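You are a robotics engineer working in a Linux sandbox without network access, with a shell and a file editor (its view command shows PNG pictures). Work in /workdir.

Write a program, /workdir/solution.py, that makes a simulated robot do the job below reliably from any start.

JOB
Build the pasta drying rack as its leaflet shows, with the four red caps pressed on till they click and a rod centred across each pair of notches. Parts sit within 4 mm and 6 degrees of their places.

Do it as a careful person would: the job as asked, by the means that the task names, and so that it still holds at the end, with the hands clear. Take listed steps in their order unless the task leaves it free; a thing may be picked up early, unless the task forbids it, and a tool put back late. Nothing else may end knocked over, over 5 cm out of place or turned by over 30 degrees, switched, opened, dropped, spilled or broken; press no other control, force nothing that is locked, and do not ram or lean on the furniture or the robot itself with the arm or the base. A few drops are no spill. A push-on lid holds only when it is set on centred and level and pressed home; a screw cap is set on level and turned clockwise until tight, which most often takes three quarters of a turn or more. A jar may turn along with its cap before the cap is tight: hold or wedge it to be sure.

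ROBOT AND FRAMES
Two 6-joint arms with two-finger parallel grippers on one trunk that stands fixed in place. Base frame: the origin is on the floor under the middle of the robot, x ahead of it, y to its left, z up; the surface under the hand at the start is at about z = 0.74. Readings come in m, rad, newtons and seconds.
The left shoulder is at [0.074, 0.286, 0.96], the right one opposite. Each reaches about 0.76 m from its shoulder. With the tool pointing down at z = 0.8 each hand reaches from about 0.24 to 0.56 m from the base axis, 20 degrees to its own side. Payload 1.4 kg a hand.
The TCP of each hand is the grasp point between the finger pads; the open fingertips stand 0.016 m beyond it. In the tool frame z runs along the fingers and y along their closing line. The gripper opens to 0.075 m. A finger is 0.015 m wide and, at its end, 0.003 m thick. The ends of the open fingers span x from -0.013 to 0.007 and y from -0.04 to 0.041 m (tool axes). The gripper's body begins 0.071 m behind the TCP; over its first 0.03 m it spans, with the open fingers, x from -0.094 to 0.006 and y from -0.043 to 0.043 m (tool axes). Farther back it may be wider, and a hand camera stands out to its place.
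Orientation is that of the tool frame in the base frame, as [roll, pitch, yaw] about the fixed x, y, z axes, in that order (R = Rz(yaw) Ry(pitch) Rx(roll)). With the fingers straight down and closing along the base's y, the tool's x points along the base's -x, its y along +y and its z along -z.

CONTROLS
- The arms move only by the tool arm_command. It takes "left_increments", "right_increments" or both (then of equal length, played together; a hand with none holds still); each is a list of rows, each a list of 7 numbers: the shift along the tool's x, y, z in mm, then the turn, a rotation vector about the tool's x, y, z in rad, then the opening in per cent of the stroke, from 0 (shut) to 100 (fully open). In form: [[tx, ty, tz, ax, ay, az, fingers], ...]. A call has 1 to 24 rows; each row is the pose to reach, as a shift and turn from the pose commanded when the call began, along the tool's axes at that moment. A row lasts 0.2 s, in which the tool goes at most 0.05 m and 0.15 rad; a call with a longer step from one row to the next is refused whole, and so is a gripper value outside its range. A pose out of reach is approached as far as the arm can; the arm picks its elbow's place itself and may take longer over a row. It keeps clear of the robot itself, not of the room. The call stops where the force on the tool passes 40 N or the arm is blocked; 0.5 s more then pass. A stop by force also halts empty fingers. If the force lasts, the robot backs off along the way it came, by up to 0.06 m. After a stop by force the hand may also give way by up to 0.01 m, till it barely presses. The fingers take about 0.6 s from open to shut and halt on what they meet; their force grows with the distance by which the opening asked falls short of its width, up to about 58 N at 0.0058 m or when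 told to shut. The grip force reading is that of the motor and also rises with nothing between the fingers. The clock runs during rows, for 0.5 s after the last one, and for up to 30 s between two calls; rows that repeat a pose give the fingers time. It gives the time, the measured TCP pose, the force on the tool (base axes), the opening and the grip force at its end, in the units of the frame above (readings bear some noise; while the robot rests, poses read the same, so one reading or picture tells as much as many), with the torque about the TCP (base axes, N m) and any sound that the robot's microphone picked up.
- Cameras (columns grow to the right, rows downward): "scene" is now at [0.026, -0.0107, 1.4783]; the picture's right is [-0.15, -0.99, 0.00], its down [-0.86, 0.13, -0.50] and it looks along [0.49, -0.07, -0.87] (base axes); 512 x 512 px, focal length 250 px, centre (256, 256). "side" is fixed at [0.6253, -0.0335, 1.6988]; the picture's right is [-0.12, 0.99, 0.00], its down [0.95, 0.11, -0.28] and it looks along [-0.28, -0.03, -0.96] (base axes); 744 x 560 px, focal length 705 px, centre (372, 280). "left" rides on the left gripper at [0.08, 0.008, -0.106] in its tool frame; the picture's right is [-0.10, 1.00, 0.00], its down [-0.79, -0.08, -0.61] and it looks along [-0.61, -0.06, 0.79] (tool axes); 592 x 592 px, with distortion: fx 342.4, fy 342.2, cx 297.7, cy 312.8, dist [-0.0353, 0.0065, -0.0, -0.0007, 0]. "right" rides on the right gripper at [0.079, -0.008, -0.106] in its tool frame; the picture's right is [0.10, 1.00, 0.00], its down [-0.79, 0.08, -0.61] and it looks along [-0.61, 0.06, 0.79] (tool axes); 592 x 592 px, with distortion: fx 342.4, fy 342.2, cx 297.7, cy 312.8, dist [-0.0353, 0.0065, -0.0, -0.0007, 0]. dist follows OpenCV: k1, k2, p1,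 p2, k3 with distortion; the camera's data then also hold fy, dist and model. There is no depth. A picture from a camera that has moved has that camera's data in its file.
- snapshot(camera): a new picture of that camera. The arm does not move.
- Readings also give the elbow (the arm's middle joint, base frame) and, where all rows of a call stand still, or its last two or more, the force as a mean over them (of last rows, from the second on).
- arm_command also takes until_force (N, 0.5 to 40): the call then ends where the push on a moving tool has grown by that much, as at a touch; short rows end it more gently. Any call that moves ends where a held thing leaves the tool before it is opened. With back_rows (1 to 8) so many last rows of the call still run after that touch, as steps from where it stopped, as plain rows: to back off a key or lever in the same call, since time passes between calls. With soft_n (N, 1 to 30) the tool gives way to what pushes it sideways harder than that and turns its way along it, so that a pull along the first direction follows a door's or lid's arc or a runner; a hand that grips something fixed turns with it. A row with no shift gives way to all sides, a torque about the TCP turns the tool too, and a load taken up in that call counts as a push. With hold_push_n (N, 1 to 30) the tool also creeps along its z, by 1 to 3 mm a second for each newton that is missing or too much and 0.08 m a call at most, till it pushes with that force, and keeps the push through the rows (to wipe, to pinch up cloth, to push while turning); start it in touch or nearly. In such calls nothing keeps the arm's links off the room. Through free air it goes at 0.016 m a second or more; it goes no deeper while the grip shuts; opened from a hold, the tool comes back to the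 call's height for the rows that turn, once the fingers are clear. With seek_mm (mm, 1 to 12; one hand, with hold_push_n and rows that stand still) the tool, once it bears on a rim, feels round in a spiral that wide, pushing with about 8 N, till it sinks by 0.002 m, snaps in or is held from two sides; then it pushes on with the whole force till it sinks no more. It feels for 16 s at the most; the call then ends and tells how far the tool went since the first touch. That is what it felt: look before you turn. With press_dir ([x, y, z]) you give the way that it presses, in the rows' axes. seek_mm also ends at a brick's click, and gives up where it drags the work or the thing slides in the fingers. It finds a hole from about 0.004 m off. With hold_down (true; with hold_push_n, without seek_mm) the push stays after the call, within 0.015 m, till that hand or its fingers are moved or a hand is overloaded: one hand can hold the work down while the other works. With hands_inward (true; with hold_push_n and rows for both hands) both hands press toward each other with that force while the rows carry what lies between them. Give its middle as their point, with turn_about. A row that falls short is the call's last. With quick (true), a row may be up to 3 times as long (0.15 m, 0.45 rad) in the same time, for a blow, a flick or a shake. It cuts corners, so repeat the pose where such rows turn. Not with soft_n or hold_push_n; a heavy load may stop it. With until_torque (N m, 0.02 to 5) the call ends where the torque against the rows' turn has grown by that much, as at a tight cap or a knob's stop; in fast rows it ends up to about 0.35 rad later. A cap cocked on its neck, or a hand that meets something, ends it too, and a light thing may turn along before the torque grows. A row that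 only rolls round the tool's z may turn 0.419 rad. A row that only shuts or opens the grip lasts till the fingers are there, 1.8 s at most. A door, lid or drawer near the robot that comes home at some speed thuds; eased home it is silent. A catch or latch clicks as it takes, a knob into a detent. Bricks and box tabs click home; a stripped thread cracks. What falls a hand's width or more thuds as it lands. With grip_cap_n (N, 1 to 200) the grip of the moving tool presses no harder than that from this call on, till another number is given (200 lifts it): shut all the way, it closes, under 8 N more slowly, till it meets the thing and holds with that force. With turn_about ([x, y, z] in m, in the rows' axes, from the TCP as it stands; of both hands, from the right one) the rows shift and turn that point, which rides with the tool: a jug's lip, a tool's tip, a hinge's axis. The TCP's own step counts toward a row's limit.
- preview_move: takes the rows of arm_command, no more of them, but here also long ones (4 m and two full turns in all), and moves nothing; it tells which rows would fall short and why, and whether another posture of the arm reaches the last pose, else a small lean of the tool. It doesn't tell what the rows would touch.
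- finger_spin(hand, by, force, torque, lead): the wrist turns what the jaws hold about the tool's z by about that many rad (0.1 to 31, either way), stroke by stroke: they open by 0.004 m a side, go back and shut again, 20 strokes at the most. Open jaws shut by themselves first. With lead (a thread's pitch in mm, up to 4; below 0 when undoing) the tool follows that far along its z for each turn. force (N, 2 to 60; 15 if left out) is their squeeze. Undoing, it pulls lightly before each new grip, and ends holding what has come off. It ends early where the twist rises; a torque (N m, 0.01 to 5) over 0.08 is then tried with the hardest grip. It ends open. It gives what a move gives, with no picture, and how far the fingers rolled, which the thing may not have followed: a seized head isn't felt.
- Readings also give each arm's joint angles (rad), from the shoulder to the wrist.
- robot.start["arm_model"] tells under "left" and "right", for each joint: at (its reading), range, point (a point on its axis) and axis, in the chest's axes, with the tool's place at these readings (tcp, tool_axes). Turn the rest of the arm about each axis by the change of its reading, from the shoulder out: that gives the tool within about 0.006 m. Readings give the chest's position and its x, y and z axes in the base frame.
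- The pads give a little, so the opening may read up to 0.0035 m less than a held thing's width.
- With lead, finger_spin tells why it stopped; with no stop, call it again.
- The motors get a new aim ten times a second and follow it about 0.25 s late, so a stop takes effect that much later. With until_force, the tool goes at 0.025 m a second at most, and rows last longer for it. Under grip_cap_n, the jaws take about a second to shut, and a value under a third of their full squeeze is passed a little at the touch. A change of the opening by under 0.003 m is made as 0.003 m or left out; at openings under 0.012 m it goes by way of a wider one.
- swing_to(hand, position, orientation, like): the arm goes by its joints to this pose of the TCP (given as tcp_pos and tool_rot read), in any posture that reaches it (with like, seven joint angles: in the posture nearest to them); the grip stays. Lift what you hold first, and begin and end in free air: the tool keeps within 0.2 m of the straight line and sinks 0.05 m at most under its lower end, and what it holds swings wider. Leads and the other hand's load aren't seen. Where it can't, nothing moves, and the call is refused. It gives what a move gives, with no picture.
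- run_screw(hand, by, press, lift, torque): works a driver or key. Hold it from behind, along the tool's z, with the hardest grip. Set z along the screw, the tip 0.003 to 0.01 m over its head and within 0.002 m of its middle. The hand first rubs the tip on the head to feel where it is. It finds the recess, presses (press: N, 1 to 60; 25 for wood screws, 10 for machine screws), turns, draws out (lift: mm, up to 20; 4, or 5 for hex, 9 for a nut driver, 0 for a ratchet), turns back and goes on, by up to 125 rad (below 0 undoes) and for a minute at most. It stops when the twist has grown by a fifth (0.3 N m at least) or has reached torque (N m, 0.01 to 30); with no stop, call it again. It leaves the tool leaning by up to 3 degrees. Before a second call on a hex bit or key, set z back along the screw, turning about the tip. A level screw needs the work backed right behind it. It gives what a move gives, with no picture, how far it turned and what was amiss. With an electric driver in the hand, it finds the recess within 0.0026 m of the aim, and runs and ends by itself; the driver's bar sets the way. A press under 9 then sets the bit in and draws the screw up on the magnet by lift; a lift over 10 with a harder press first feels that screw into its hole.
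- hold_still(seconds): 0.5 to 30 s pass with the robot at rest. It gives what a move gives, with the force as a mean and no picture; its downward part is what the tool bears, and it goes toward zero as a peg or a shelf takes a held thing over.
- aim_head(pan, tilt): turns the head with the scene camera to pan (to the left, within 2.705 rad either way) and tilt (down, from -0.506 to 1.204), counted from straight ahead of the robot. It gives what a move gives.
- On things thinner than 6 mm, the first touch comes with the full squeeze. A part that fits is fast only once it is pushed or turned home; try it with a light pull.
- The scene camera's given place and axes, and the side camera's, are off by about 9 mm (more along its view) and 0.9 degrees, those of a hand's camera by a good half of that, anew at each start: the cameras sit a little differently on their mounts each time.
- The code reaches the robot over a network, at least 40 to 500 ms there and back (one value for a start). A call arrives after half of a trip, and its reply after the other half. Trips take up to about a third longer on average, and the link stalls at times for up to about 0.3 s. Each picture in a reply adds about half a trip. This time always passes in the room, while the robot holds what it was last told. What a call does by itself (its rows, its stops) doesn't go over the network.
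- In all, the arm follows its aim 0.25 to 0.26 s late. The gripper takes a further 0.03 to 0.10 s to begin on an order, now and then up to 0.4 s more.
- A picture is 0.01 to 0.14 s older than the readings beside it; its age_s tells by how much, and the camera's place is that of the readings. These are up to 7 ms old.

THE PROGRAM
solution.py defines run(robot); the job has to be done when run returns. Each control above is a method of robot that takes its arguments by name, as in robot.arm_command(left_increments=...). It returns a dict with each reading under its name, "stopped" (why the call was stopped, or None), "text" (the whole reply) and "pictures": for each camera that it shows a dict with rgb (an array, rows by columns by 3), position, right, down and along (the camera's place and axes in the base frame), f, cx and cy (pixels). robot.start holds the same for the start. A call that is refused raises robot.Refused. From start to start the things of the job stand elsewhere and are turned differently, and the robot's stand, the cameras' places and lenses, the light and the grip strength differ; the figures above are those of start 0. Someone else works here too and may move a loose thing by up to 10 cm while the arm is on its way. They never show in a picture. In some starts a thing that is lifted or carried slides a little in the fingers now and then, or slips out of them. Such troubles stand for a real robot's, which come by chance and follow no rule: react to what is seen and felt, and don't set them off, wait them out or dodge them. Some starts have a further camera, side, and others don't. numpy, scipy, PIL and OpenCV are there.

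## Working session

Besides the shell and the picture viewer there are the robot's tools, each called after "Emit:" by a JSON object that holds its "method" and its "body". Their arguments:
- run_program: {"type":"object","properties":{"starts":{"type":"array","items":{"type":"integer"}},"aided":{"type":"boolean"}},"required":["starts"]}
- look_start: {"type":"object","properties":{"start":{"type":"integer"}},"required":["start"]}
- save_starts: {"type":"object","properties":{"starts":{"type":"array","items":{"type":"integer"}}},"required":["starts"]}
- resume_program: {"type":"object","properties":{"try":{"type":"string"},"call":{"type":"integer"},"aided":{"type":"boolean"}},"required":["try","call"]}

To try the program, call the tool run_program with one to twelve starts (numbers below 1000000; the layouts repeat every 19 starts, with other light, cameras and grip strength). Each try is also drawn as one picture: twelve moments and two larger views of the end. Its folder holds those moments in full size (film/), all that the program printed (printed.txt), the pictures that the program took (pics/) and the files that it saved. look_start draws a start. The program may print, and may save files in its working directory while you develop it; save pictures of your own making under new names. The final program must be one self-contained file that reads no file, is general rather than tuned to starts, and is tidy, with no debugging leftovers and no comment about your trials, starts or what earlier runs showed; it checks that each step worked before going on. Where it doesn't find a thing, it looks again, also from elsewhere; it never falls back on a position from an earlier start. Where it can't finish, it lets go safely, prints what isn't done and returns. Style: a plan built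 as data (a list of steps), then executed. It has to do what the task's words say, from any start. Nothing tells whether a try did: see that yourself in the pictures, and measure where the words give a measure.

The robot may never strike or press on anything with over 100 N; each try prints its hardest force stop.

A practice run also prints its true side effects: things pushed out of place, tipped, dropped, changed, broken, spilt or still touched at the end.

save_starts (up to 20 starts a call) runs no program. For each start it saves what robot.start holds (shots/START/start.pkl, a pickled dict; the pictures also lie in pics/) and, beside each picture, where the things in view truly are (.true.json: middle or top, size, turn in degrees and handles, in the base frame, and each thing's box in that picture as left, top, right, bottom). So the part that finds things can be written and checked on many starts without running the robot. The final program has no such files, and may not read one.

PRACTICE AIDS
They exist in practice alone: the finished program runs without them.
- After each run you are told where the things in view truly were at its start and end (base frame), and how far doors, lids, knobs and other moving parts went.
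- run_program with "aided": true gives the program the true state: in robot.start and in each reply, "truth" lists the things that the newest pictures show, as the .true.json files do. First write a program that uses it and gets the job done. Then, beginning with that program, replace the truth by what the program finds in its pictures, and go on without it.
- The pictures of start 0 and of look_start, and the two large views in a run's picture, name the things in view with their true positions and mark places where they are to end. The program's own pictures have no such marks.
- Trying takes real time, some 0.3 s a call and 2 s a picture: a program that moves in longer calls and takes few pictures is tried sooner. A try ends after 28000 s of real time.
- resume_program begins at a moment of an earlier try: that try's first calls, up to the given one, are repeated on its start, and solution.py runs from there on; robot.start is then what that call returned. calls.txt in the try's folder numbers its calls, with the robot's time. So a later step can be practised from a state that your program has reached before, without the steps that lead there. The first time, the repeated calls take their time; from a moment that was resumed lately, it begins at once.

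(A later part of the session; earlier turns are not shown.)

```bash
cd /workdir; python3 tmp/s.py 041 2>&1 | cut -c1-260; cat tmp/fin.py | head -40; python3 tmp/fin.py 041 | cut -c1-220; python3 tmp/fin.py 040 | cut -c1-220;  grep -h "  down" runs/041_*/notes.txt | awk '{c[FILENAME]++} END{print NR}'; python3 - <<'E'
import glob,ast
for f in sorted(glob.glob('/workdir/runs/041_*/notes.txt')):
    seq=[]
    for l in open(f):
        if '  down' in l: seq.append(l.split('down')[1].strip())
        if '  shut' in l:
            if len(seq)>1: print(f.split('/')[-2],seq,l.strip())
            seq=[]
E
```

```text
041_start96 last 20 t ('1056', '299') pecks {} X {13: 1, 19: 1} 8[225]lay 9[313]blocked 12[457]slid[-1, 0, 2, 1, 62, -2] 12[467]slid[2, 0, -3, 1, -69, 0]
041_start102 last 20 t ('1043', '220.6') pecks {} X {} 2[36]lay 2[62]lay 10[346]slid[-1, 0, 1, 0, 48, 2]
041_start104 last 20 t ('1058', '288.7') pecks {3: 3, 4: 2} X {10: 1, 12: 2, 13: 1, 14: 1, 19: 2} 8[255]lay 9[355]blocked
041_start107 last 20 t ('1199', '317.6') pecks {4: 2} X {} 1[36]lay 1[67]lay 2[92]lay 2[115]lay 2[145]lay
041_start108 last 20 t ('1248', '322.9') pecks {5: 2} X {17: 1} 
    7[236] TROUBLE fit the far rail the rail is not where it was 8[315]lay 9[417]blocked
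041_start109 last 20 t ('1106', '267.4') pecks {4: 2} X {12: 2, 15: 1} 8[241]lay 
    8[244] TROUBLE fit the near rail the rail is not where it was 8[254]lay
041_start110 last 20 t ('1162', '270.3') pecks {} X {14: 1} 1[36]lay
041_start111 last 20 t ('1249', '312.4') pecks {3: 2} X {19: 1} 1[48]lay 8[276]lay
041_start112 last 20 t ('1017', '231.7') pecks {} X {13: 2} 8[244]lay 9[343]blocked 9[345]blocked
041_start113 last 20 t ('1147', '302.9') pecks {3: 3, 6: 2} X {1: 3} 1[36]lay 8[302]lay 9[388]blocked
041_start115 last 20 t ('1255', '307') pecks {6: 6, 11: 2} X {11: 1, 13: 1} 6[151]slid[3, 0, 8, -1, -4, -2] 6[191]slid[0, 0, 0, 0, 58, 0] 6[211]slid[0, 0, 1, -1, 59, -1] 8[277]lay 9[369]blocked 16[629]slid[2, 0, 1, 0, 175, 4] 
    19[726] TROUBLE check the rack not in place: rod 4
041_start124 last 20 t ('1236', '339.5') pecks {} X {9: 6, 15: 1, 19: 1} 2[36]lay 
    2[42] TROUBLE bring the rails within reach the rail is not where it was 2[52]lay 2[75]lay 12[422]lay 12[483]slid[-1, 0, 1, 1, 67, 1]
"""fin.py RUN... : the last true places of the rack's parts, in the base's axes (aided runs)"""
import sys,pickle,glob,numpy as np
for pat in sys.argv[1:]:
  for d in sorted(glob.glob('/workdir/runs/%s*'%pat)):
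    L=pickle.load(open(d+'/log.pkl','rb')); T=[r['truth'] for n,a,r in L if r.get('truth')]
    if not T: continue
    T=T[-1]; b=[t for t in T if t['name']=='rack base']
    if not b: print(d,'no base'); continue
    b=b[0]; y=np.radians((b['yaw']+180)%180-90); R=np.array([[np.cos(y),np.sin(y)],[-np.sin(y),np.cos(y)]])
    print(d.split('/')[-1],*['%s%s'%(t['name'].split()[1],np.r_[R@(np.array(t['centre'][:2])-b['centre'][:2])*1000,t['centre'][2]*1000].round().astype(int).tolist()) for t in T if t is not b])
041_start102 post[52, 111, 849] post[53, -109, 849] post[-52, 110, 849] post[-51, -110, 849] rail[52, 0, 929] rail[-51, 0, 929] rod[1, 49, 935] rod[-1, 16, 935] rod[0, -17, 935] rod[2, -50, 935] rod[2, -82, 935] rod[0, 8
041_start104 post[52, 110, 849] post[52, -110, 849] post[-52, 109, 849] post[-52, -110, 849] rail[53, 0, 929] rail[-52, -1, 929] rod[1, 49, 935] rod[0, 16, 935] rod[1, -83, 935] rod[2, -50, 935] rod[0, -16, 935] rod[0, 8
041_start107 post[52, 110, 849] post[52, -110, 849] post[-52, 110, 849] post[-52, -110, 849] rail[52, -1, 929] rail[-52, 0, 929] rod[1, 49, 935] rod[0, 15, 935] rod[0, -83, 935] rod[0, -50, 935] rod[0, -16, 935] rod[0, 8
041_start108 post[52, 110, 849] post[52, -110, 849] post[-51, 110, 849] post[-52, -109, 849] rail[53, 1, 929] rail[-52, 0, 929] rod[2, 83, 935] rod[-1, 49, 935] rod[0, 17, 935] rod[1, -16, 935] rod[0, -48, 935] rod[0, -8
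041_start109 post[53, 110, 849] post[51, -110, 849] post[-51, 111, 850] post[-53, -109, 849] rail[52, -1, 929] rail[-52, 1, 929] rod[1, -16, 935] rod[0, 16, 935] rod[-1, -50, 935] rod[1, -83, 935] rod[2, 50, 935] rod[0, 
041_start110 post[52, 110, 849] post[52, -110, 849] post[-52, 110, 849] post[-52, -110, 849] rail[53, 0, 929] rail[-52, 0, 929] rod[-1, 83, 935] rod[-1, 49, 935] rod[-1, 16, 935] rod[-1, -50, 935] rod[0, -82, 935] rod[-1
041_start111 post[53, 109, 849] post[51, -111, 849] post[-51, 110, 849] post[-53, -110, 850] rail[53, -1, 929] rail[-51, 0, 929] rod[0, 81, 935] rod[1, 48, 935] rod[1, 15, 935] rod[1, -17, 935] rod[0, -50, 935] rod[0, -8
041_start112 post[52, 110, 849] post[52, -110, 849] post[-52, 110, 849] post[-51, -110, 849] rail[52, 0, 929] rail[-51, 0, 929] rod[0, 83, 935] rod[1, 49, 935] rod[1, 17, 935] rod[0, -17, 935] rod[-1, -50, 935] rod[-1, -
041_start113 post[52, 110, 849] post[53, -110, 849] post[-52, 110, 850] post[-51, -110, 849] rail[52, 0, 929] rail[-52, 0, 929] rod[0, 49, 935] rod[-2, 83, 935] rod[0, 17, 935] rod[-1, -16, 935] rod[1, -83, 935] rod[0, -
041_start115 post[51, 111, 849] post[53, -109, 849] post[-53, 109, 850] post[-51, -110, 849] rail[52, 0, 929] rail[-52, 0, 929] rod[-1, 82, 935] rod[-1, 49, 935] rod[0, 16, 935] rod[1, -17, 935] rod[0, -49, 935] rod[-2, 
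041_start124 post[53, 109, 849] post[51, -111, 849] post[-51, 110, 849] post[-53, -110, 849] rail[52, -1, 929] rail[-52, 0, 929] rod[0, 17, 935] rod[-2, -82, 935] rod[0, -17, 935] rod[-1, -50, 935] rod[0, 50, 935] rod[-1
041_start96 post[51, 110, 849] post[52, -109, 849] post[-53, 110, 850] post[-51, -110, 849] rail[52, 0, 929] rail[-52, 0, 929] rod[0, 82, 935] rod[-1, 50, 935] rod[0, 17, 935] rod[1, -17, 935] rod[0, -49, 935] rod[0, -82
040_start100 post[52, 110, 849] post[52, -110, 849] post[-52, 110, 849] post[-53, -110, 850] rail[52, 0, 929] rail[-51, 0, 929] rod[0, -17, 935] rod[-1, 49, 935] rod[0, -50, 935] rod[1, -83, 935] rod[0, 16, 935] rod[0, 8
040_start101 post[52, 110, 849] post[53, -110, 849] post[-53, 109, 849] post[-51, -111, 849] rail[52, 1, 929] rail[-52, -1, 929] rod[0, 49, 935] rod[1, 17, 935] rod[1, 83, 935] rod[1, -17, 935] rod[-1, -83, 935] rod[-1, 
040_start102 post[53, 109, 850] post[51, -111, 850] post[-53, 110, 850] post[-54, -110, 850] rail[52, -1, 929] rail[-55, 0, 929] rod[-1, 48, 935] rod[-1, 16, 935] rod[-1, -17, 935] rod[0, -50, 935] rod[-1, -83, 935] rod[
040_start103 post[52, 110, 849] post[52, -110, 849] post[-52, 110, 849] post[-52, -110, 849] rail[52, 0, 929] rail[-52, 0, 929] rod[-1, 82, 935] rod[-1, 49, 935] rod[-1, -16, 935] rod[-2, -50, 935] rod[0, -82, 935] rod[-
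040_start104 post[53, 109, 849] post[52, -111, 849] post[-51, 110, 850] post[-53, -110, 849] rail[52, 0, 929] rail[-52, 0, 929] rod[1, 50, 935] rod[2, 16, 935] rod[1, -16, 935] rod[0, -49, 935] rod[-1, -82, 935] rod[1, 8
040_start105 post[53, 109, 849] post[51, -111, 849] post[-51, 110, 849] post[-53, -110, 849] rail[52, -1, 929] rail[-52, 0, 929] rod[0, -16, 935] rod[-1, 17, 935] rod[-2, -83, 935] rod[-1, -50, 935] rod[0, 49, 935] rod[-
040_start106 post[51, 111, 849] post[53, -109, 849] post[-53, 110, 850] post[-51, -111, 849] rail[52, 1, 929] rail[-52, 0, 929] rod[0, 49, 935] rod[-1, 83, 935] rod[-1, 16, 935] rod[1, -17, 935] rod[1, -50, 935] rod[0, -
040_start95 post[51, 111, 849] post[52, -109, 849] post[-53, 110, 849] post[-51, -110, 849] rail[52, 0, 929] rail[-52, -1, 929] rod[0, 49, 935] rod[0, 16, 935] rod[0, -17, 935] rod[1, -49, 935] rod[2, -83, 935] rod[-1, 8
040_start96 post[51, 111, 849] post[52, -110, 849] post[-52, 110, 849] post[-51, -110, 849] rail[52, 1, 929] rail[-52, 0, 929] rod[-232, -96, 746] rod[-253, 8, 746] rod[-234, -7, 746] rod[2, 5, 774] rod[30, -24, 774] rod
040_start97 post[53, 110, 849] post[52, -110, 849] post[-51, 110, 849] post[-52, -110, 849] rail[52, 0, 929] rail[-52, 1, 929] rod[0, 49, 935] rod[1, 17, 935] rod[1, -17, 935] rod[1, -50, 935] rod[0, -82, 935] rod[0, 82,
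040_start98 post[52, 110, 849] post[53, -110, 849] post[-52, 109, 849] post[-51, -111, 849] rail[-51, -1, 929] rail[53, 0, 929] rod[1, -82, 935] rod[0, -17, 935] rod[2, -51, 935] rod[1, 15, 935] rod[0, 49, 935] rod[-1, 8
040_start99 post[51, 111, 849] post[52, -109, 849] post[-53, 110, 849] post[-51, -110, 849] rail[52, 0, 929] rail[-53, 0, 929] rod[-1, 50, 935] rod[0, 17, 935] rod[1, -17, 935] rod[0, -49, 935] rod[-1, -83, 935] rod[-1, 
249
041_start102 ['[-0.6, -1.9, -2.0] 0', '[0.9, 0.2, -0.6] 0'] [480]   shut 10.8 [0.6, 0.2, -0.8]
041_start102 ['[-0.8, -1.2, -2.5] 0', '[1.3, -0.1, -1.5] 0'] [616]   shut 10.8 [1.2, -0.1, -1.8]
041_start107 ['[-0.3, -0.2, -2.1] 0', '[3.8, 1.3, 3.3] 0'] [51]   shut 20 [3.4, 1.5, 2.6]
041_start107 ['[-1.2, 2.0, -2.0] 0', '[0.3, 0.8, -0.3] 0'] [339]   shut 16.6 [-0.1, 2.2, -1.3]
041_start108 ['[-0.4, 0.1, -2.3] 0', '[-0.3, -0.0, -0.9] 0'] [150]   shut 16.7 [-0.3, -0.9, 1.4]
041_start108 ['[-0.3, 0.2, -4.7] 0', '[0.5, 0.4, 0.5] 0'] [206]   shut 16.7 [1.0, 1.8, 0.7]
041_start108 ['[-1.0, -0.4, -3.2] 0', '[0.9, 0.6, -0.6] 0'] [547]   shut 10.9 [1.5, -0.6, -1.3]
041_start108 ['[-2.1, -2.5, -4.1] 0', '[1.3, 5.1, 2.8] 0'] [595]   shut 10.5 [0.9, 5.0, 2.3]
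041_start108 ['[-2.8, 0.3, -2.4] 0', '[-0.1, 0.2, -1.3] 0'] [710]   shut 10.9 [0.5, -0.9, -1.2]
041_start109 ['[-1.8, 0.8, -2.1] 0', '[-0.3, 0.1, -0.8] 0'] [610]   shut 10.7 [1.8, 0.1, 0.6]
041_start110 ['[-0.6, -0.5, -3.3] 0', '[-0.2, -0.3, -2.7] 0', '[-0.2, -0.1, -2.8] 0'] [163]   shut 16.7 [0.4, -0.3, -1.7]
041_start110 ['[0.4, 0.7, -2.0] 0', '[-2.7, -0.4, -6.0] 0', '[-0.1, 0.9, -0.6] 0'] [212]   shut 16.7 [0.0, 0.5, -0.8]
041_start110 ['[-2.2, 1.2, -3.3] 0', '[0.7, 0.0, -1.3] 0'] [343]   shut 20.2 [1.1, -1.1, -1.2]
041_start110 ['[-1.5, -1.2, -4.2] 0', '[0.1, -0.6, -2.6] 0', '[0.8, -0.7, 0.6] 0'] [473]   shut 20.5 [0.6, -2.4, 0.5]
041_start110 ['[-1.0, -1.6, -2.5] 0', '[-0.2, 0.2, -2.7] 0', '[0.6, -0.1, -1.2] 0'] [508]   shut 10.8 [-1.5, 0.4, -1.9]
041_start110 ['[-1.5, -3.2, -4.3] 0', '[0.9, 1.2, 0.8] 0'] [578]   shut 10.7 [0.9, 1.4, 0.7]
041_start111 ['[-1.1, -1.4, -2.8] 0', '[0.1, 0.8, -1.0] 0'] [62]   shut 21 [0.0, 0.5, -1.8]
041_start111 ['[-1.3, -1.2, -2.8] 4.1', '[-1.0, -0.5, -2.2] 4.1', '[-0.7, 0.5, -0.9] 4.1'] [514]   shut 10.6 [-0.3, 0.7, -1.0]
041_start111 ['[-1.4, -0.6, -2.5] 0', '[1.2, -0.4, -0.7] 0'] [549]   shut 10.9 [0.2, 0.6, -0.9]
041_start111 ['[-1.0, -1.6, -3.4] 0', '[0.8, 0.4, -1.7] 0'] [657]   shut 10.6 [-0.2, 0.0, -3.2]
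041_start112 ['[-0.5, -0.3, -2.4] 0', '[3.2, -0.3, 0.1] 0'] [438]   shut 20.7 [3.1, 0.0, -0.4]
041_start112 ['[-1.8, -4.0, -5.2] 0', '[-0.1, -1.0, -5.4] 0', '[0.5, -0.3, -1.3] 0'] [473]   shut 10.9 [-0.3, -1.5, -0.7]
041_start113 ['[-2.3, -3.1, -3.8] 0', '[-0.3, 0.4, -2.1] 0', '[1.5, 1.3, -1.1] 0'] [557]   shut 10.7 [2.2, 2.5, -0.6]
041_start115 ['[0.1, -0.0, -2.7] 0', '[-0.3, 0.3, -1.2] 0'] [86]   shut 16.5 [-0.1, -0.8, -0.9]
041_start115 ['[-2.2, -1.4, -3.4] 3.8', '[0.1, 2.0, -0.3] 3.8'] [524]   shut 10.6 [-0.0, 2.6, 0.5]
041_start96 ['[-2.2, 0.1, -2.2] 0', '[1.4, -0.2, -0.7] 0'] [344]   shut 20.5 [1.3, -1.1, -0.7]
041_start96 ['[-1.2, -1.8, -5.6] 0', '[1.0, 0.1, 0.7] 0'] [533]   shut 10.7 [1.2, 1.3, 1.9]
041_start96 ['[-2.4, -3.6, -4.1] 0', '[1.4, 2.7, -1.4] 0'] [568]   shut 10.7 [1.6, 3.2, -0.5]
```

```bash
cd /workdir; ls; ls src; python3 build.py final; wc -l solution.py; awk 'length>120' solution.py | wc -l; grep -n "#dev\|truth\|open(" solution.py | head
```

```text
build.py
pics
replay.py
runs
shots
solution.py
src
start0
tmp
a_geom.py
b_shapes.py
c_belief.py
d_view.py
e_world.py
exp_common.py
f_arm.py
g_grasp.py
h_search.py
i_handle.py
x_dev.py
y_steps.py
z_plan.py
zz_dev.py
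2264 lines
2264 solution.py
1
```

```bash
cd /workdir; awk 'length>120 {print FILENAME": "FNR": "$0}' solution.py; sed -n 1,560p solution.py
```

```text
solution.py: 874:             sights = sorted(filter(first.get, sights), key=lambda sight: -first[sight].matched * first[sight].share ** 4)
"""Builds the pasta drying rack: posts into the base, rails onto the posts, caps onto the pins, rods into the notches.

The hand cameras find the parts. One Kalman filter holds the parts' poses together with the errors of the arms'
readings, so every move is aimed by what was last seen, and every step is checked in a new picture.
"""
import itertools
from collections import namedtuple
from contextlib import suppress
from functools import cached_property, partial

import cv2
import numpy as np
from scipy import ndimage
from scipy.sparse.csgraph import dijkstra
from scipy.spatial import ConvexHull

# ---------------------------------------------------------------- poses

UP = np.array([0.0, 0.0, 1.0])


def unit(v):
    return v / np.maximum(np.linalg.norm(v, axis=-1, keepdims=True), 1e-12)


def skew(v):
    return np.array([[0, -v[2], v[1]], [v[2], 0, -v[0]], [-v[1], v[0], 0]])


def shift(x=0.0, y=0.0, z=0.0):
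    pose = np.eye(4)
    pose[:3, 3] = x, y, z
    return pose


def turn(axis, angle):
    """Rotation about the x (0), y (1) or z (2) axis."""
    pose, i, j = np.eye(4), (axis + 1) % 3, (axis + 2) % 3
    pose[i, i] = pose[j, j] = np.cos(angle)
    pose[j, i] = np.sin(angle)
    pose[i, j] = -pose[j, i]
    return pose


def turn_about(point, axis, angle):
    return shift(*point) @ turn(axis, angle) @ shift(*-point)


def twist(v):
    """The pose with shift v[:3] and rotation vector v[3:]."""
    pose = shift(*v[:3])
    pose[:3, :3] = cv2.Rodrigues(np.array(v[3:], float))[0]
    return pose


def untwist(pose):
    r = pose[:3, :3]
    axis = np.array([r[2, 1] - r[1, 2], r[0, 2] - r[2, 0], r[1, 0] - r[0, 1]]) / 2
    return np.r_[pose[:3, 3], unit(axis) * np.arctan2(np.linalg.norm(axis), (np.trace(r) - 1) / 2)]


def inverse(pose):
    out = np.eye(4)
    out[:3, :3] = pose[:3, :3].T
    out[:3, 3] = -pose[:3, 3] @ pose[:3, :3]
    return out


def carry(pose, points):
    return np.asarray(points) @ pose[:3, :3].T + pose[:3, 3]


def adjoint(pose):
    """Takes a small motion given in a frame's own axes to the same motion about the world's origin."""
    out = np.zeros((6, 6))
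    out[:3, :3] = out[3:, 3:] = pose[:3, :3]
    out[:3, 3:] = skew(pose[:3, 3]) @ pose[:3, :3]
    return out


def from_reading(position, angles):
    return shift(*position) @ turn(2, angles[2]) @ turn(1, angles[1]) @ turn(0, angles[0])


def to_angles(pose):
    return [np.arctan2(pose[2, 1], pose[2, 2]), -np.arcsin(pose[2, 0]), np.arctan2(pose[1, 0], pose[0, 0])]


def heading(v):
    return np.arctan2(v[1], v[0])


def hand_pose(position, yaw, tilt):
    """The tool at a position, facing yaw, its fingers tilted forward from straight down."""
    return shift(*position) @ turn(2, yaw) @ turn(1, np.pi - tilt)


# ---------------------------------------------------------------- arm kinematics

SIDE = {'left': -1, 'right': 1}
JOINT_RANGE = np.array([[-2.58, 3.0], [-1.535, 2.059], [0.035, 3.054], [-1.535, 1.535], [0.035, 3.106],
                        [-2.059, 2.059]])
SHOULDER_OFFSET, UPPER_ARM, FOREARM, FOREARM_OFFSET, WRIST_DROP = 0.02, 0.264, 0.245, 0.06, 0.074
WRIST_TO_TCP = np.array([0.044, 0.0, 0.1663])


def arm_root(hand):
    return shift(0.06, -0.3 * SIDE[hand], 0.96)


def links(hand, q):
    """The frames after each of the six joints, then the tool's."""
    side = SIDE[hand]
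    steps = [turn(2, side * q[0]),
             shift(x=SHOULDER_OFFSET) @ turn(1, q[1]),
             shift(z=UPPER_ARM) @ turn(1, q[2] - np.pi / 2),
             shift(FOREARM, 0, FOREARM_OFFSET) @ turn(1, q[3] - np.pi / 2),
             shift(z=-WRIST_DROP) @ turn(0, side * (np.pi / 2 - q[4])),
             turn(2, -side * q[5]),
             turn(1, np.pi) @ shift(*WRIST_TO_TCP)]
    return list(itertools.accumulate(steps, np.matmul, initial=arm_root(hand)))[1:]


def joint_motions(hand, frames):
    """One column a joint: the motion about the world's origin that a turn of it gives."""
    side = SIDE[hand]
    axes = np.array([sign * frame[:3, k] for frame, k, sign in
                     zip(frames, (2, 1, 1, 1, 0, 2), (side, 1, 1, 1, -side, -side))])
    return np.vstack([np.cross([frame[:3, 3] for frame in frames[:6]], axes).T, axes.T])


def point_motions(hand, q, point):
    """How a point that rides with the tool moves with each joint."""
    motions = joint_motions(hand, links(hand, q))
    return motions[:3] - skew(point) @ motions[3:]


def joints_for(hand, pose):
    """The joint angles for a tool pose, elbow up, or None beyond reach."""
    side = SIDE[hand]
    wrist = carry(pose, -WRIST_TO_TCP) - arm_root(hand)[:3, 3]
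    azimuth = heading(wrist)
    m = turn(2, -azimuth) @ pose @ turn(1, np.pi)
    pitch, lean, roll = np.arctan2(m[0, 2], m[2, 2]), -np.arcsin(np.clip(m[1, 2], -1, 1)), np.arctan2(m[1, 0], m[1, 1])
    out = np.hypot(*wrist[:2]) - SHOULDER_OFFSET + WRIST_DROP * np.sin(pitch)
    up = wrist[2] + WRIST_DROP * np.cos(pitch)
    lower = np.hypot(FOREARM, FOREARM_OFFSET)
    cosine = (out ** 2 + up ** 2 - UPPER_ARM ** 2 - lower ** 2) / (2 * UPPER_ARM * lower)
    if abs(cosine) >= 1:
        return None
    bend = np.arccos(cosine)
    q1 = np.arctan2(out, up) - np.arctan2(lower * np.sin(bend), UPPER_ARM + lower * cosine)
    q2 = bend + np.arctan2(FOREARM_OFFSET, FOREARM)
    return np.array([side * azimuth, q1, q2, pitch - q1 - q2 + np.pi, np.pi / 2 - side * lean, -side * roll])


def joint_room(q):
    """How far the joints are from their limits and the elbow from being stretched out."""
    if q is None:
        return -1.0
    return min((q - JOINT_RANGE[:, 0]).min(), (JOINT_RANGE[:, 1] - q).min(), (q[2] - 0.5) / 2)



# ---------------------------------------------------------------- shapes

TAN, RED, BROWN, BRIGHT, NEAR_TAN, NEAR_RED, OTHER = range(7)


class Solid:
    """A convex piece: corners for its outline, face planes for rays and gaps, and points on its skin."""

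    def __init__(self, corners, every=1, spacing=0.007):
        self.corners = np.array(corners, float)
        hull = ConvexHull(self.corners[::every])
        self.planes = np.unique(hull.equations.round(6), axis=0)
        skin = []
        for a, b, c in hull.points[hull.simplices]:
            n = int(max(np.linalg.norm(b - a), np.linalg.norm(c - a), np.linalg.norm(c - b)) / spacing) + 1
            u, v = np.nonzero(np.add.outer(np.arange(n + 1), np.arange(n + 1)) <= n)
            skin.append(a + np.outer(u / n, b - a) + np.outer(v / n, c - a))
        skin = np.vstack(skin)
        skin = skin[np.argsort(-np.linalg.norm(skin - skin.mean(0), axis=1))]
        self.skin = skin[np.unique(np.floor(skin / spacing), axis=0, return_index=True)[1]]


class Shape:
    """A thing of one colour, made of convex pieces, with round holes (x, y, z, radius) in its top or underside."""

    def __init__(self, colour, solids, holes=()):
        self.colour, self.solids, self.holes = colour, solids, holes
        self.planes = np.vstack([solid.planes for solid in solids])
        self.starts = np.cumsum([0] + [len(solid.planes) for solid in solids[:-1]])
        self.skin = np.vstack([solid.skin for solid in solids])
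        self.corners = np.vstack([solid.corners for solid in solids])
        self.middle = (self.corners.min(0) + self.corners.max(0)) / 2

    def resting(self, angle):
        """Its pose on level ground, tipped forward by an angle, with its middle over the origin."""
        pose = turn(1, angle) @ shift(*-self.middle)
        return shift(z=-carry(pose, self.corners)[:, 2].min()) @ pose


def box(xs, ys, zs, spacing=0.007):
    return Solid(list(itertools.product(xs, ys, zs)), spacing=spacing)


def circle(radius, z=0.0, n=48):
    angles = np.arange(n) * 2 * np.pi / n
    return np.c_[radius * np.cos(angles), radius * np.sin(angles), np.full(n, z)]


def lathe(*profile, centre=(0, 0, 0), spacing=0.007):
    """A turned piece with (radius, z) along its profile."""
    return Solid(np.vstack([circle(radius, z) for radius, z in profile]) + centre, 4, spacing)


def tube(radius, low, high):
    return lathe(*[(radius, z) for z in np.linspace(low, high, 5)])


# The base's origin is the middle of its top, a post's its lower shoulder, a rail's and a cap's the middle of the
# underside, a rod's its middle. Posts, caps and rods have their axis along z, rails and the base their length along y.
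TABLE_Z = 0.74
BASE_HEIGHT, HOLE_X, HOLE_Y = 0.028, 0.052, 0.110
TENON, POST_BODY, PIN = 0.021, 0.150, 0.034
POST_RADIUS, PIN_RADIUS = 0.009, 0.004
RAIL_HEIGHT, NOTCH_FLOOR, NOTCH_PITCH, NOTCH_WIDTH, CHAMFER = 0.022, 0.011, 0.033, 0.0134, 0.0015
NOTCHES = NOTCH_PITCH * (np.arange(6) - 2.5)
CAP_RADIUS, CAP_HEIGHT = 0.0109, 0.0205
ROD_RADIUS, ROD_LENGTH = 0.006, 0.19
CORNERS = [(x * HOLE_X, y * HOLE_Y) for x, y in ((1, 1), (1, -1), (-1, 1), (-1, -1))]


def tooth(low, high):
    """The stretch of a rail between two notches, or between a notch and the rail's end."""
    tops = [y if abs(y) > HOLE_Y else y + inward * CHAMFER for y, inward in ((low, 1), (high, -1))]
    section = [(y, z) for y in (low, high) for z in (0.0, RAIL_HEIGHT - CHAMFER)] + [(y, RAIL_HEIGHT) for y in tops]
    return Solid([(x, y, z) for x in (-0.01, 0.01) for y, z in section])


def rail_solids():
    walls = np.r_[-0.122, np.add.outer(NOTCHES, [-NOTCH_WIDTH / 2, NOTCH_WIDTH / 2]).ravel(), 0.122]
    return [box((-0.01, 0.01), (-0.122, 0.122), (0, NOTCH_FLOOR))] + [tooth(*ends) for ends in walls.reshape(-1, 2)]


BASE = Shape(BROWN, [box((-0.07, 0.07), (-0.128, 0.128), (-BASE_HEIGHT, 0), 0.03)],
             [(x, y, 0.0, 0.006) for x, y in CORNERS])
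POST = Shape(TAN, [tube(POST_RADIUS, 0, POST_BODY),
                   lathe((0.0045, -TENON), (0.0059, -TENON + 0.002), (0.0059, 0)),
                   lathe((PIN_RADIUS, POST_BODY), (PIN_RADIUS, POST_BODY + PIN - 0.003), (0.002, POST_BODY + PIN))])
RAIL = Shape(BROWN, rail_solids(), [(0.0, y, z, 0.0044) for y in (-HOLE_Y, HOLE_Y) for z in (0.0, RAIL_HEIGHT)])
CAP = Shape(RED, [lathe((CAP_RADIUS, 0), (CAP_RADIUS, 0.016), (0.0096, 0.0192), (0.006, 0.0202), (0.002, CAP_HEIGHT))],
            [(0.0, 0.0, 0.0, PIN_RADIUS)])
ROD = Shape(TAN, [tube(ROD_RADIUS, -ROD_LENGTH / 2, ROD_LENGTH / 2)])

# A finger in the tool's axes, its inner face at y = 0: (z, x of its far edge, thickness) from the tip back.
FINGER_SECTIONS = [(0.016, -0.005, 0.003), (-0.0105, -0.026, 0.0075), (-0.03, -0.05, 0.0155), (-0.042, -0.094, 0.021),
                   (-0.068, -0.094, 0.026)]
FINGER_TIPS = np.array([[0.0065, -0.039, 0.016], [0.0065, 0.039, 0.016]])
PADS = np.array([-0.003, 0, 0.006])
STROKE = 0.075


def finger(side):
    pieces = zip(FINGER_SECTIONS, FINGER_SECTIONS[1:])
    return Shape(OTHER, [Solid([(x, side * y, z) for z, far, thick in ends for x in (far, 0.007) for y in (0, thick)],
                               spacing=0.005 if ends[0][0] > 0 else 0.01) for ends in pieces])


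FINGERS = {side: finger(side) for side in (-1, 1)}
PALM = Shape(OTHER, [box((-0.1, 0.007), (-0.043, 0.043), (-0.095, -0.062), 0.012),
                     lathe((0.031, -0.2), (0.031, -0.095), centre=(-0.044, 0, 0), spacing=0.02)])
CAMERA = Shape(OTHER, [Solid(carry(shift(0.086, 0, -0.121) @ turn(1, -0.68), box(*[(-0.013, 0.013)] * 3).corners)),
                       box((-0.02, 0.07), (-0.012, 0.012), (-0.125, -0.106), 0.012)])
WRIST = Shape(OTHER, [box((-0.035, 0.09), (-0.035, 0.035), (-0.108, 0.035), 0.025)])
LOWER_ARM = Shape(OTHER, [box((-0.03, FOREARM), (-0.035, 0.035), (0.0, 0.095), 0.03)])
UPPER_LINK = Shape(OTHER, [box((-0.04, 0.04), (-0.04, 0.04), (0, UPPER_ARM), 1.0)])
SIGHT_LINE = np.linspace([0.07, 0, -0.09], [0.04, 0, -0.04], 8)
TABLE = Shape(OTHER, [box((0, 1.2), (-1, 1), (0.6, TABLE_Z), 1.0)])
TRUNK = Shape(OTHER, [box((-0.08, 0.167), (-0.46, 0.46), (0.792, 0.862), 1.0)])
NECK = Shape(OTHER, [lathe((0.05, 0.86), (0.05, 1.5), spacing=1.0)])
PEDESTAL = Shape(OTHER, [lathe((0.06, -0.1), (0.06, 0.04), spacing=1.0)])
# The room that the leaflet takes where it leans back from its foot, and the rods' cradle: two notched bars, joined by
# two flat ones under the outermost rods.
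LEAFLET = Shape(OTHER, [Solid([(x, y, z) for y in (-0.22, 0.22) for x, z in ((-0.006, 0), (0.16, 0.3), (0.16, 0))],
                              spacing=1.0)])
CRADLE = Shape(OTHER, [box((x - 0.006, x + 0.006), (-0.08, 0.08), (0, 0.017), 1.0) for x in (-0.06, 0.06)]
               + [box((-0.06, 0.06), (y - 0.006, y + 0.006), (0, 0.006), 1.0) for y in (-0.0675, 0.0675)])


def arm_pieces(hand, q, opening, tool=None):
    """The shapes of a hand and its lower arm, each with its pose."""
    frames = links(hand, q)
    tool = frames[-1] if tool is None else tool
    return [(FINGERS[side], tool @ shift(y=side * opening / 2)) for side in FINGERS] + [
        (PALM, tool), (CAMERA, tool @ shift(y=-0.007 * SIDE[hand])), (WRIST, frames[3]), (LOWER_ARM, frames[2])]


class Scene:
    """Shapes at their poses, to cast rays at and to measure gaps to."""

    def __init__(self, pieces):
        self.pieces = pieces
        self.colours = np.array([shape.colour for shape, _ in pieces] + [OTHER])

    @cached_property
    def boxes(self):
        corners = [carry(pose, shape.corners) for shape, pose in self.pieces]
        return np.array([points.min(0) for points in corners]), np.array([points.max(0) for points in corners])

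    @cached_property
    def slender(self):
        """The skins of the wooden and red pieces, which would fit between the points of a coarser skin."""
        return np.vstack([carry(pose, shape.skin) for shape, pose in self.pieces if shape.colour != OTHER] + [UP * 9])

    def hit(self, rays):
        """For each ray from the origin the number of the piece that it meets first (-1 for none), and how far off."""
        first, distance = np.full(len(rays), -1), np.full(len(rays), np.inf)
        for number, (shape, pose) in enumerate(self.pieces):
            planes = (shape.planes @ inverse(pose)).astype(np.float32)
            slope = planes[:, :3] @ rays.T.astype(np.float32) + 1e-12
            reach = -planes[:, 3:] / slope
            enter = np.maximum.reduceat(np.where(slope < 0, reach, -np.inf), shape.starts)
            leave = np.minimum.reduceat(np.where(slope > 0, reach, np.inf), shape.starts)
            enter = np.where((enter < leave) & (enter > 0), enter, np.inf).min(0)
            first, distance = np.where(enter < distance, number, first), np.minimum(enter, distance)
        return first, distance

    def gap(self, points, enough=0.03):
        """The least distance of the points from the pieces, if it is less than enough."""
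        (lows, highs), points, reach = self.boxes, points.T.copy(), max(enough, 0.0)
        for k in np.nonzero((lows < points.max(1) + reach).all(1) & (highs > points.min(1) - reach).all(1))[0]:
            near = points[:, ((points > lows[k, :, None] - reach) & (points < highs[k, :, None] + reach)).all(0)]
            if near.size:
                shape, pose = self.pieces[k]
                planes = shape.planes @ inverse(pose)
                enough = min(enough, np.maximum.reduceat(planes[:, :3] @ near + planes[:, 3:], shape.starts).min())
                reach = max(enough, 0.0)
        return enough



# ---------------------------------------------------------------- the estimate

def covariance(sigma):
    """From standard deviations, or from a matrix whose columns are the independent errors."""
    return np.diag(np.square(sigma)) if np.ndim(sigma) == 1 else sigma @ sigma.T


class Belief:
    """A Kalman filter over blocks of unknowns."""

    def __init__(self):
        self.mean, self.cov = np.zeros(0), np.zeros((0, 0))

    def save(self):
        return self.mean.copy(), self.cov.copy()

    def restore(self, saved):
        self.mean, self.cov = (array.copy() for array in saved)

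    def block(self, sigma):
        """Adds unknowns of mean zero and gives their indices."""
        index = len(self.mean) + np.arange(len(sigma))
        self.mean, self.cov = np.pad(self.mean, (0, len(sigma))), np.pad(self.cov, (0, len(sigma)))
        self.cov[index, index] = np.square(sigma)
        return index

    def remake(self, index, source, sigma):
        """Lets a block's error be a linear function of the present errors (rows of source), plus new noise."""
        cross = source @ self.cov
        self.cov[index, :], self.cov[:, index] = cross, cross.T
        self.cov[np.ix_(index, index)] = cross @ source.T + covariance(sigma)

    def fade(self, index, keep, sigma):
        """Keeps a share of what is known of a block, and adds new noise."""
        self.mean[index] *= keep
        self.remake(index, np.eye(len(self.mean))[index] * np.reshape(keep, (-1, 1)), sigma)

    def observe(self, misfit, rounds=3):
        """Takes in measurements: misfit() gives their errors in standard deviations, and the errors' derivatives."""
        prior = self.mean.copy()
        for _ in range(rounds):
            error, slope = misfit()
            cross = self.cov @ slope.T
            gain = np.linalg.solve(slope @ cross + np.eye(len(error)), cross.T).T
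            self.mean = prior + gain @ (slope @ (self.mean - prior) - error)
        self.cov -= gain @ cross.T
        self.cov = (self.cov + self.cov.T) / 2

    def tie(self, first, point, second, target, sigma):
        """States that a point of one frame lies at a point of another, within sigma along the other's axes."""
        def misfit():
            (a, slope_a), (b, slope_b) = first.linearised(), second.linearised()
            at = carry(a, point)
            slope = b[:3, :3].T @ np.c_[np.eye(3), -skew(at)] @ (slope_a - slope_b)
            return (carry(inverse(b), at) - target) / sigma, slope / np.reshape(sigma, (3, 1))
        self.observe(misfit, 2)


class Frame:
    """A pose, known more or less well, relative to a parent frame or to the world."""

    def __init__(self, belief, parent, local, sigma):
        self.belief, self.index = belief, belief.block(np.zeros(6))
        self.put(parent, local, sigma)

    def put(self, parent, local, sigma):
        """Starts afresh from this guess."""
        self.parent, self.anchor = parent, local
        self.belief.fade(self.index, 0.0, sigma)

    def loosen(self, sigma, by=0.0):
        self.belief.fade(self.index, 1.0, sigma)
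        self.belief.mean[self.index] += by

    def hand_over(self, parent, sigma):
        """Stays where it is, but goes with another parent from now on."""
        pose, slope = self.linearised()
        above, slope_above = parent.linearised() if parent else (np.eye(4), 0.0)
        self.parent, self.anchor = parent, inverse(above) @ pose
        self.belief.mean[self.index] = 0
        self.belief.remake(self.index, adjoint(inverse(pose)) @ (slope - slope_above), sigma)

    @property
    def local(self):
        return self.anchor @ twist(self.belief.mean[self.index])

    @property
    def pose(self):
        return self.parent.pose @ self.local if self.parent else self.local

    def linearised(self):
        """The pose, and how it moves about the world's origin with each unknown."""
        above, slope = self.parent.linearised() if self.parent else (np.eye(4), np.zeros((6, len(self.belief.mean))))
        pose = above @ self.local
        slope[:, self.index] += adjoint(pose)
        return pose, slope


JOINT_PLAY = np.array([0.0025, 0.0015, 0.0015, 0.0015, 0.0015, 0.0015])
MID_POSTURE = np.array([0.5, 0.4, 1.4, 1.0, 1.57, 0.3])


class Stance:
    """Where a tool truly is at given joint readings. The joints have offsets, scale errors and play."""

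    def __init__(self, belief, hand, q, errors=None):
        self.belief, self.hand, self.q = belief, hand, q
        self.errors = errors or (Frame(belief, None, arm_root(hand), [0.004, 0.004, 0.004, 0.015, 0.025, 0.002]),
                                 belief.block(np.full(6, 0.04)), belief.block(np.full(6, 0.015)))
        self.play = belief.block(JOINT_PLAY)

    def move_to(self, q):
        keep = np.exp(-np.abs(q - self.q) / 0.02 - np.abs(q - self.q).max() / 0.3)
        self.belief.fade(self.play, keep, JOINT_PLAY * np.sqrt(1 - keep ** 2))
        self.q = q

    def true_joints(self, q):
        _, offset, scale = self.errors
        mean = self.belief.mean
        return q + mean[offset] + mean[scale] * (q - MID_POSTURE) + mean[self.play]

    def pose_at(self, q):
        return self.errors[0].pose @ inverse(arm_root(self.hand)) @ links(self.hand, self.true_joints(q))[-1]

    def readings_for(self, pose):
        """The joint readings at which the tool truly has this pose, or None beyond reach."""
        true = joints_for(self.hand, arm_root(self.hand) @ inverse(self.errors[0].pose) @ pose)
        if true is None:
            return None
        return MID_POSTURE + (true - self.true_joints(MID_POSTURE)) / (1 + self.belief.mean[self.errors[2]])

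    @property
    def pose(self):
        return self.pose_at(self.q)

    def linearised(self):
        root, offset, scale = self.errors
        pose, slope = root.linearised()
        lean = pose @ inverse(arm_root(self.hand))
        frames = links(self.hand, self.true_joints(self.q))
        motions = adjoint(lean) @ joint_motions(self.hand, frames)
        slope[:, offset] = slope[:, self.play] = motions
        slope[:, scale] = motions * (self.q - MID_POSTURE)
        return lean @ frames[-1], slope



# ---------------------------------------------------------------- pictures

Outline = namedtuple('Outline', 'points normals channels')
Fit = namedtuple('Fit', 'step information matched share outline')
# Up to this distance from the camera, a part may lie in the hand's shade or glare and show no colour.
NEAR = 0.16


def ramp(value, low, high):
    return np.clip((value - low) / (high - low), 0, 1)


def sample(image, pixels, how=cv2.INTER_LINEAR):
    """The image at a two-dimensional array of pixel positions."""
    return cv2.remap(np.float32(image), np.float32(pixels), None, how, borderMode=cv2.BORDER_REPLICATE)


def chroma(rgb):
    logs = np.log(cv2.GaussianBlur(rgb.astype(np.float32), (0, 0), 0.9) + 2)
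    return logs[..., 0] - logs[..., 1], logs[..., 1] - logs[..., 2], logs.mean(-1)


def colour_cast(rgb):
    """The chroma of the commonest near-grey in a picture of the table."""
    u, v, light = chroma(rgb)
    lit = light > np.percentile(light, 55)
    counts, us, vs = np.histogram2d(u[lit], v[lit], 50, [(-0.25, 0.25)] * 2)
    i, j = np.unravel_index(ndimage.gaussian_filter(counts, 1.5).argmax(), counts.shape)
    return us[i:i + 2].mean(), vs[j:j + 2].mean()


def camera_pose(picture):
    u, _, v = np.linalg.svd(np.array([picture['right'], picture['down'], picture['along']]).T)
    pose = shift(*picture['position'])
    pose[:3, :3] = u @ v
    return pose


class View:
    """A hand camera's picture, with maps of the parts' colours, and the stance that it was taken from."""

    def __init__(self, picture, cast, stance, mount, opening):
        self.picture, self.stance, self.mount, self.opening = picture, stance, mount, opening
        self.rgb = picture['rgb']
        self.size = np.array(self.rgb.shape[1::-1])
        self.focal = np.array([picture['f'], picture.get('fy', picture['f'])])
        self.centre = np.array([picture['cx'], picture['cy']]) - 0.5
        self.dist = picture.get('dist', np.zeros(5))
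        u, v, light = chroma(self.rgb)
        u, v = u - cast[0], v - cast[1]
        tan, red = ramp(v - 1.45 * u, -0.16, -0.09), ramp(u - 1.5 * v, 0.15, 0.35)
        wood = ramp(u + v, 0.15, 0.4) * ramp(u, 0.06, 0.14) * (1 - red)
        dark = ramp(np.percentile(light[::4, ::4], 80) - light, 0.4, 0.7)
        self.maps = np.array([wood * tan, red, wood * (1 - tan), light / 0.7, *np.maximum([wood * tan, red], dark)],
                             np.float16)

    @property
    def pose(self):
        return self.stance.pose @ self.mount.local

    def linearised(self):
        tool, slope = self.stance.linearised()
        pose = tool @ self.mount.local
        slope[:, self.mount.index] += adjoint(pose)
        return pose, slope

    def distort(self, flat):
        x, y = flat[..., 0], flat[..., 1]
        k1, k2, p1, p2, k3 = self.dist
        r = np.minimum(x * x + y * y, 3.0)
```

```bash
cd /workdir; cat build.py; sed -n 868,880p solution.py; python3 -m pyflakes solution.py 2>&1 | head; python3 - <<'E'
import ast,re,collections
src=open('solution.py').read()
t=ast.parse(src)
names=[]
for n in ast.walk(t):
    if isinstance(n,(ast.FunctionDef,ast.ClassDef)): names.append(n.name)
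for n in t.body:
    if isinstance(n,ast.Assign):
        for x in ast.walk(n.targets[0]):
            if isinstance(x,ast.Name): names.append(x.id)
    if isinstance(n,(ast.Import,ast.ImportFrom)):
        for a in n.names: names.append(a.asname or a.name)
for nm in sorted(set(names)):
    if len(re.findall(r'\b'+re.escape(nm)+r'\b',src))<2: print('unused',nm)
# unused attributes
at=collections.Counter()
st=set()
for n in ast.walk(t):
    if isinstance(n,ast.Attribute):
        if isinstance(n.ctx,ast.Store): st.add(n.attr)
        else: at[n.attr]+=1
print([a for a in st if not at[a]])
# unused args / locals
for f in ast.walk(t):
    if isinstance(f,ast.FunctionDef):
        loads={x.id for x in ast.walk(f) if isinstance(x,ast.Name) and isinstance(x.ctx,ast.Load)}
        stores={x.id for x in ast.walk(f) if isinstance(x,ast.Name) and isinstance(x.ctx,ast.Store)}|{a.arg for a in f.args.args}
        u=stores-loads-{'_','self'}
        if u: print(f.name,u)
E
```

```text
"""build.py [final] [resume=RUN:STEP] [stop=N] [out=file]"""
import glob, sys, re
def source(final=False):
    files = sorted(f for f in glob.glob('/workdir/src/*.py') if 'exp_common' not in f and not (final and f.endswith('_dev.py')))
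    text = '\n'.join(open(f).read() for f in files)
    if final:
        text = ''.join(l for l in text.splitlines(True) if not l.rstrip().endswith('#dev'))
        text = text.replace(' if not RESUME else None', '')
    return text
if __name__ == '__main__':
    a = dict(x.split('=') if '=' in x else (x, 1) for x in sys.argv[1:])
    text = source('final' in a)
    if 'resume' in a:
        run, step = a['resume'].split(':'); path = '/workdir/runs/%s/state%02d.pkl' % (run, int(step))
        text = text.replace('RESUME = None', 'RESUME = (%r, %d)' % (path, int(step)))
        print([l for l in open('/workdir/runs/%s/notes.txt' % run) if '===== %d ' % int(step) in l])
    if 'drop' in a: text = text.replace('DROP_IN = []', 'DROP_IN = [%s]' % a['drop'])
    if 'swing' in a: text = text.replace('SWING = []', 'SWING = [%s]' % a['swing'])
    if 'stop' in a: text = text.replace('STOP_AT = 99', 'STOP_AT = %s' % a['stop'])
    compile(text, 'solution.py', 'exec'); open(a.get('out', '/workdir/solution.py'), 'w').write(text); print(len(text.splitlines()), 'lines')

    def take_in(self, views, parts):
        """Updates the estimate from how some parts show in some views, the clearest first. Gives the fits, by part."""
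        sights, fits = list(itertools.product(views, parts)), {}
        if len(sights) > 1:
            first = {sight: self.try_fit(*sight)[0] for sight in sights}
            sights = sorted(filter(first.get, sights), key=lambda sight: -first[sight].matched * first[sight].share ** 4)
        for view, part in sights:
            fit, gain = self.try_fit(view, part)
            if fit:
                fits[part] = fit if fit.step @ fit.step < 40 else fit._replace(matched=0, share=0.0)
                if fits[part].share > 0.5:
                    self.belief.mean += gain @ fit.step
python3.13: No module named pyflakes
unused NEAR_RED
unused run
[]
```

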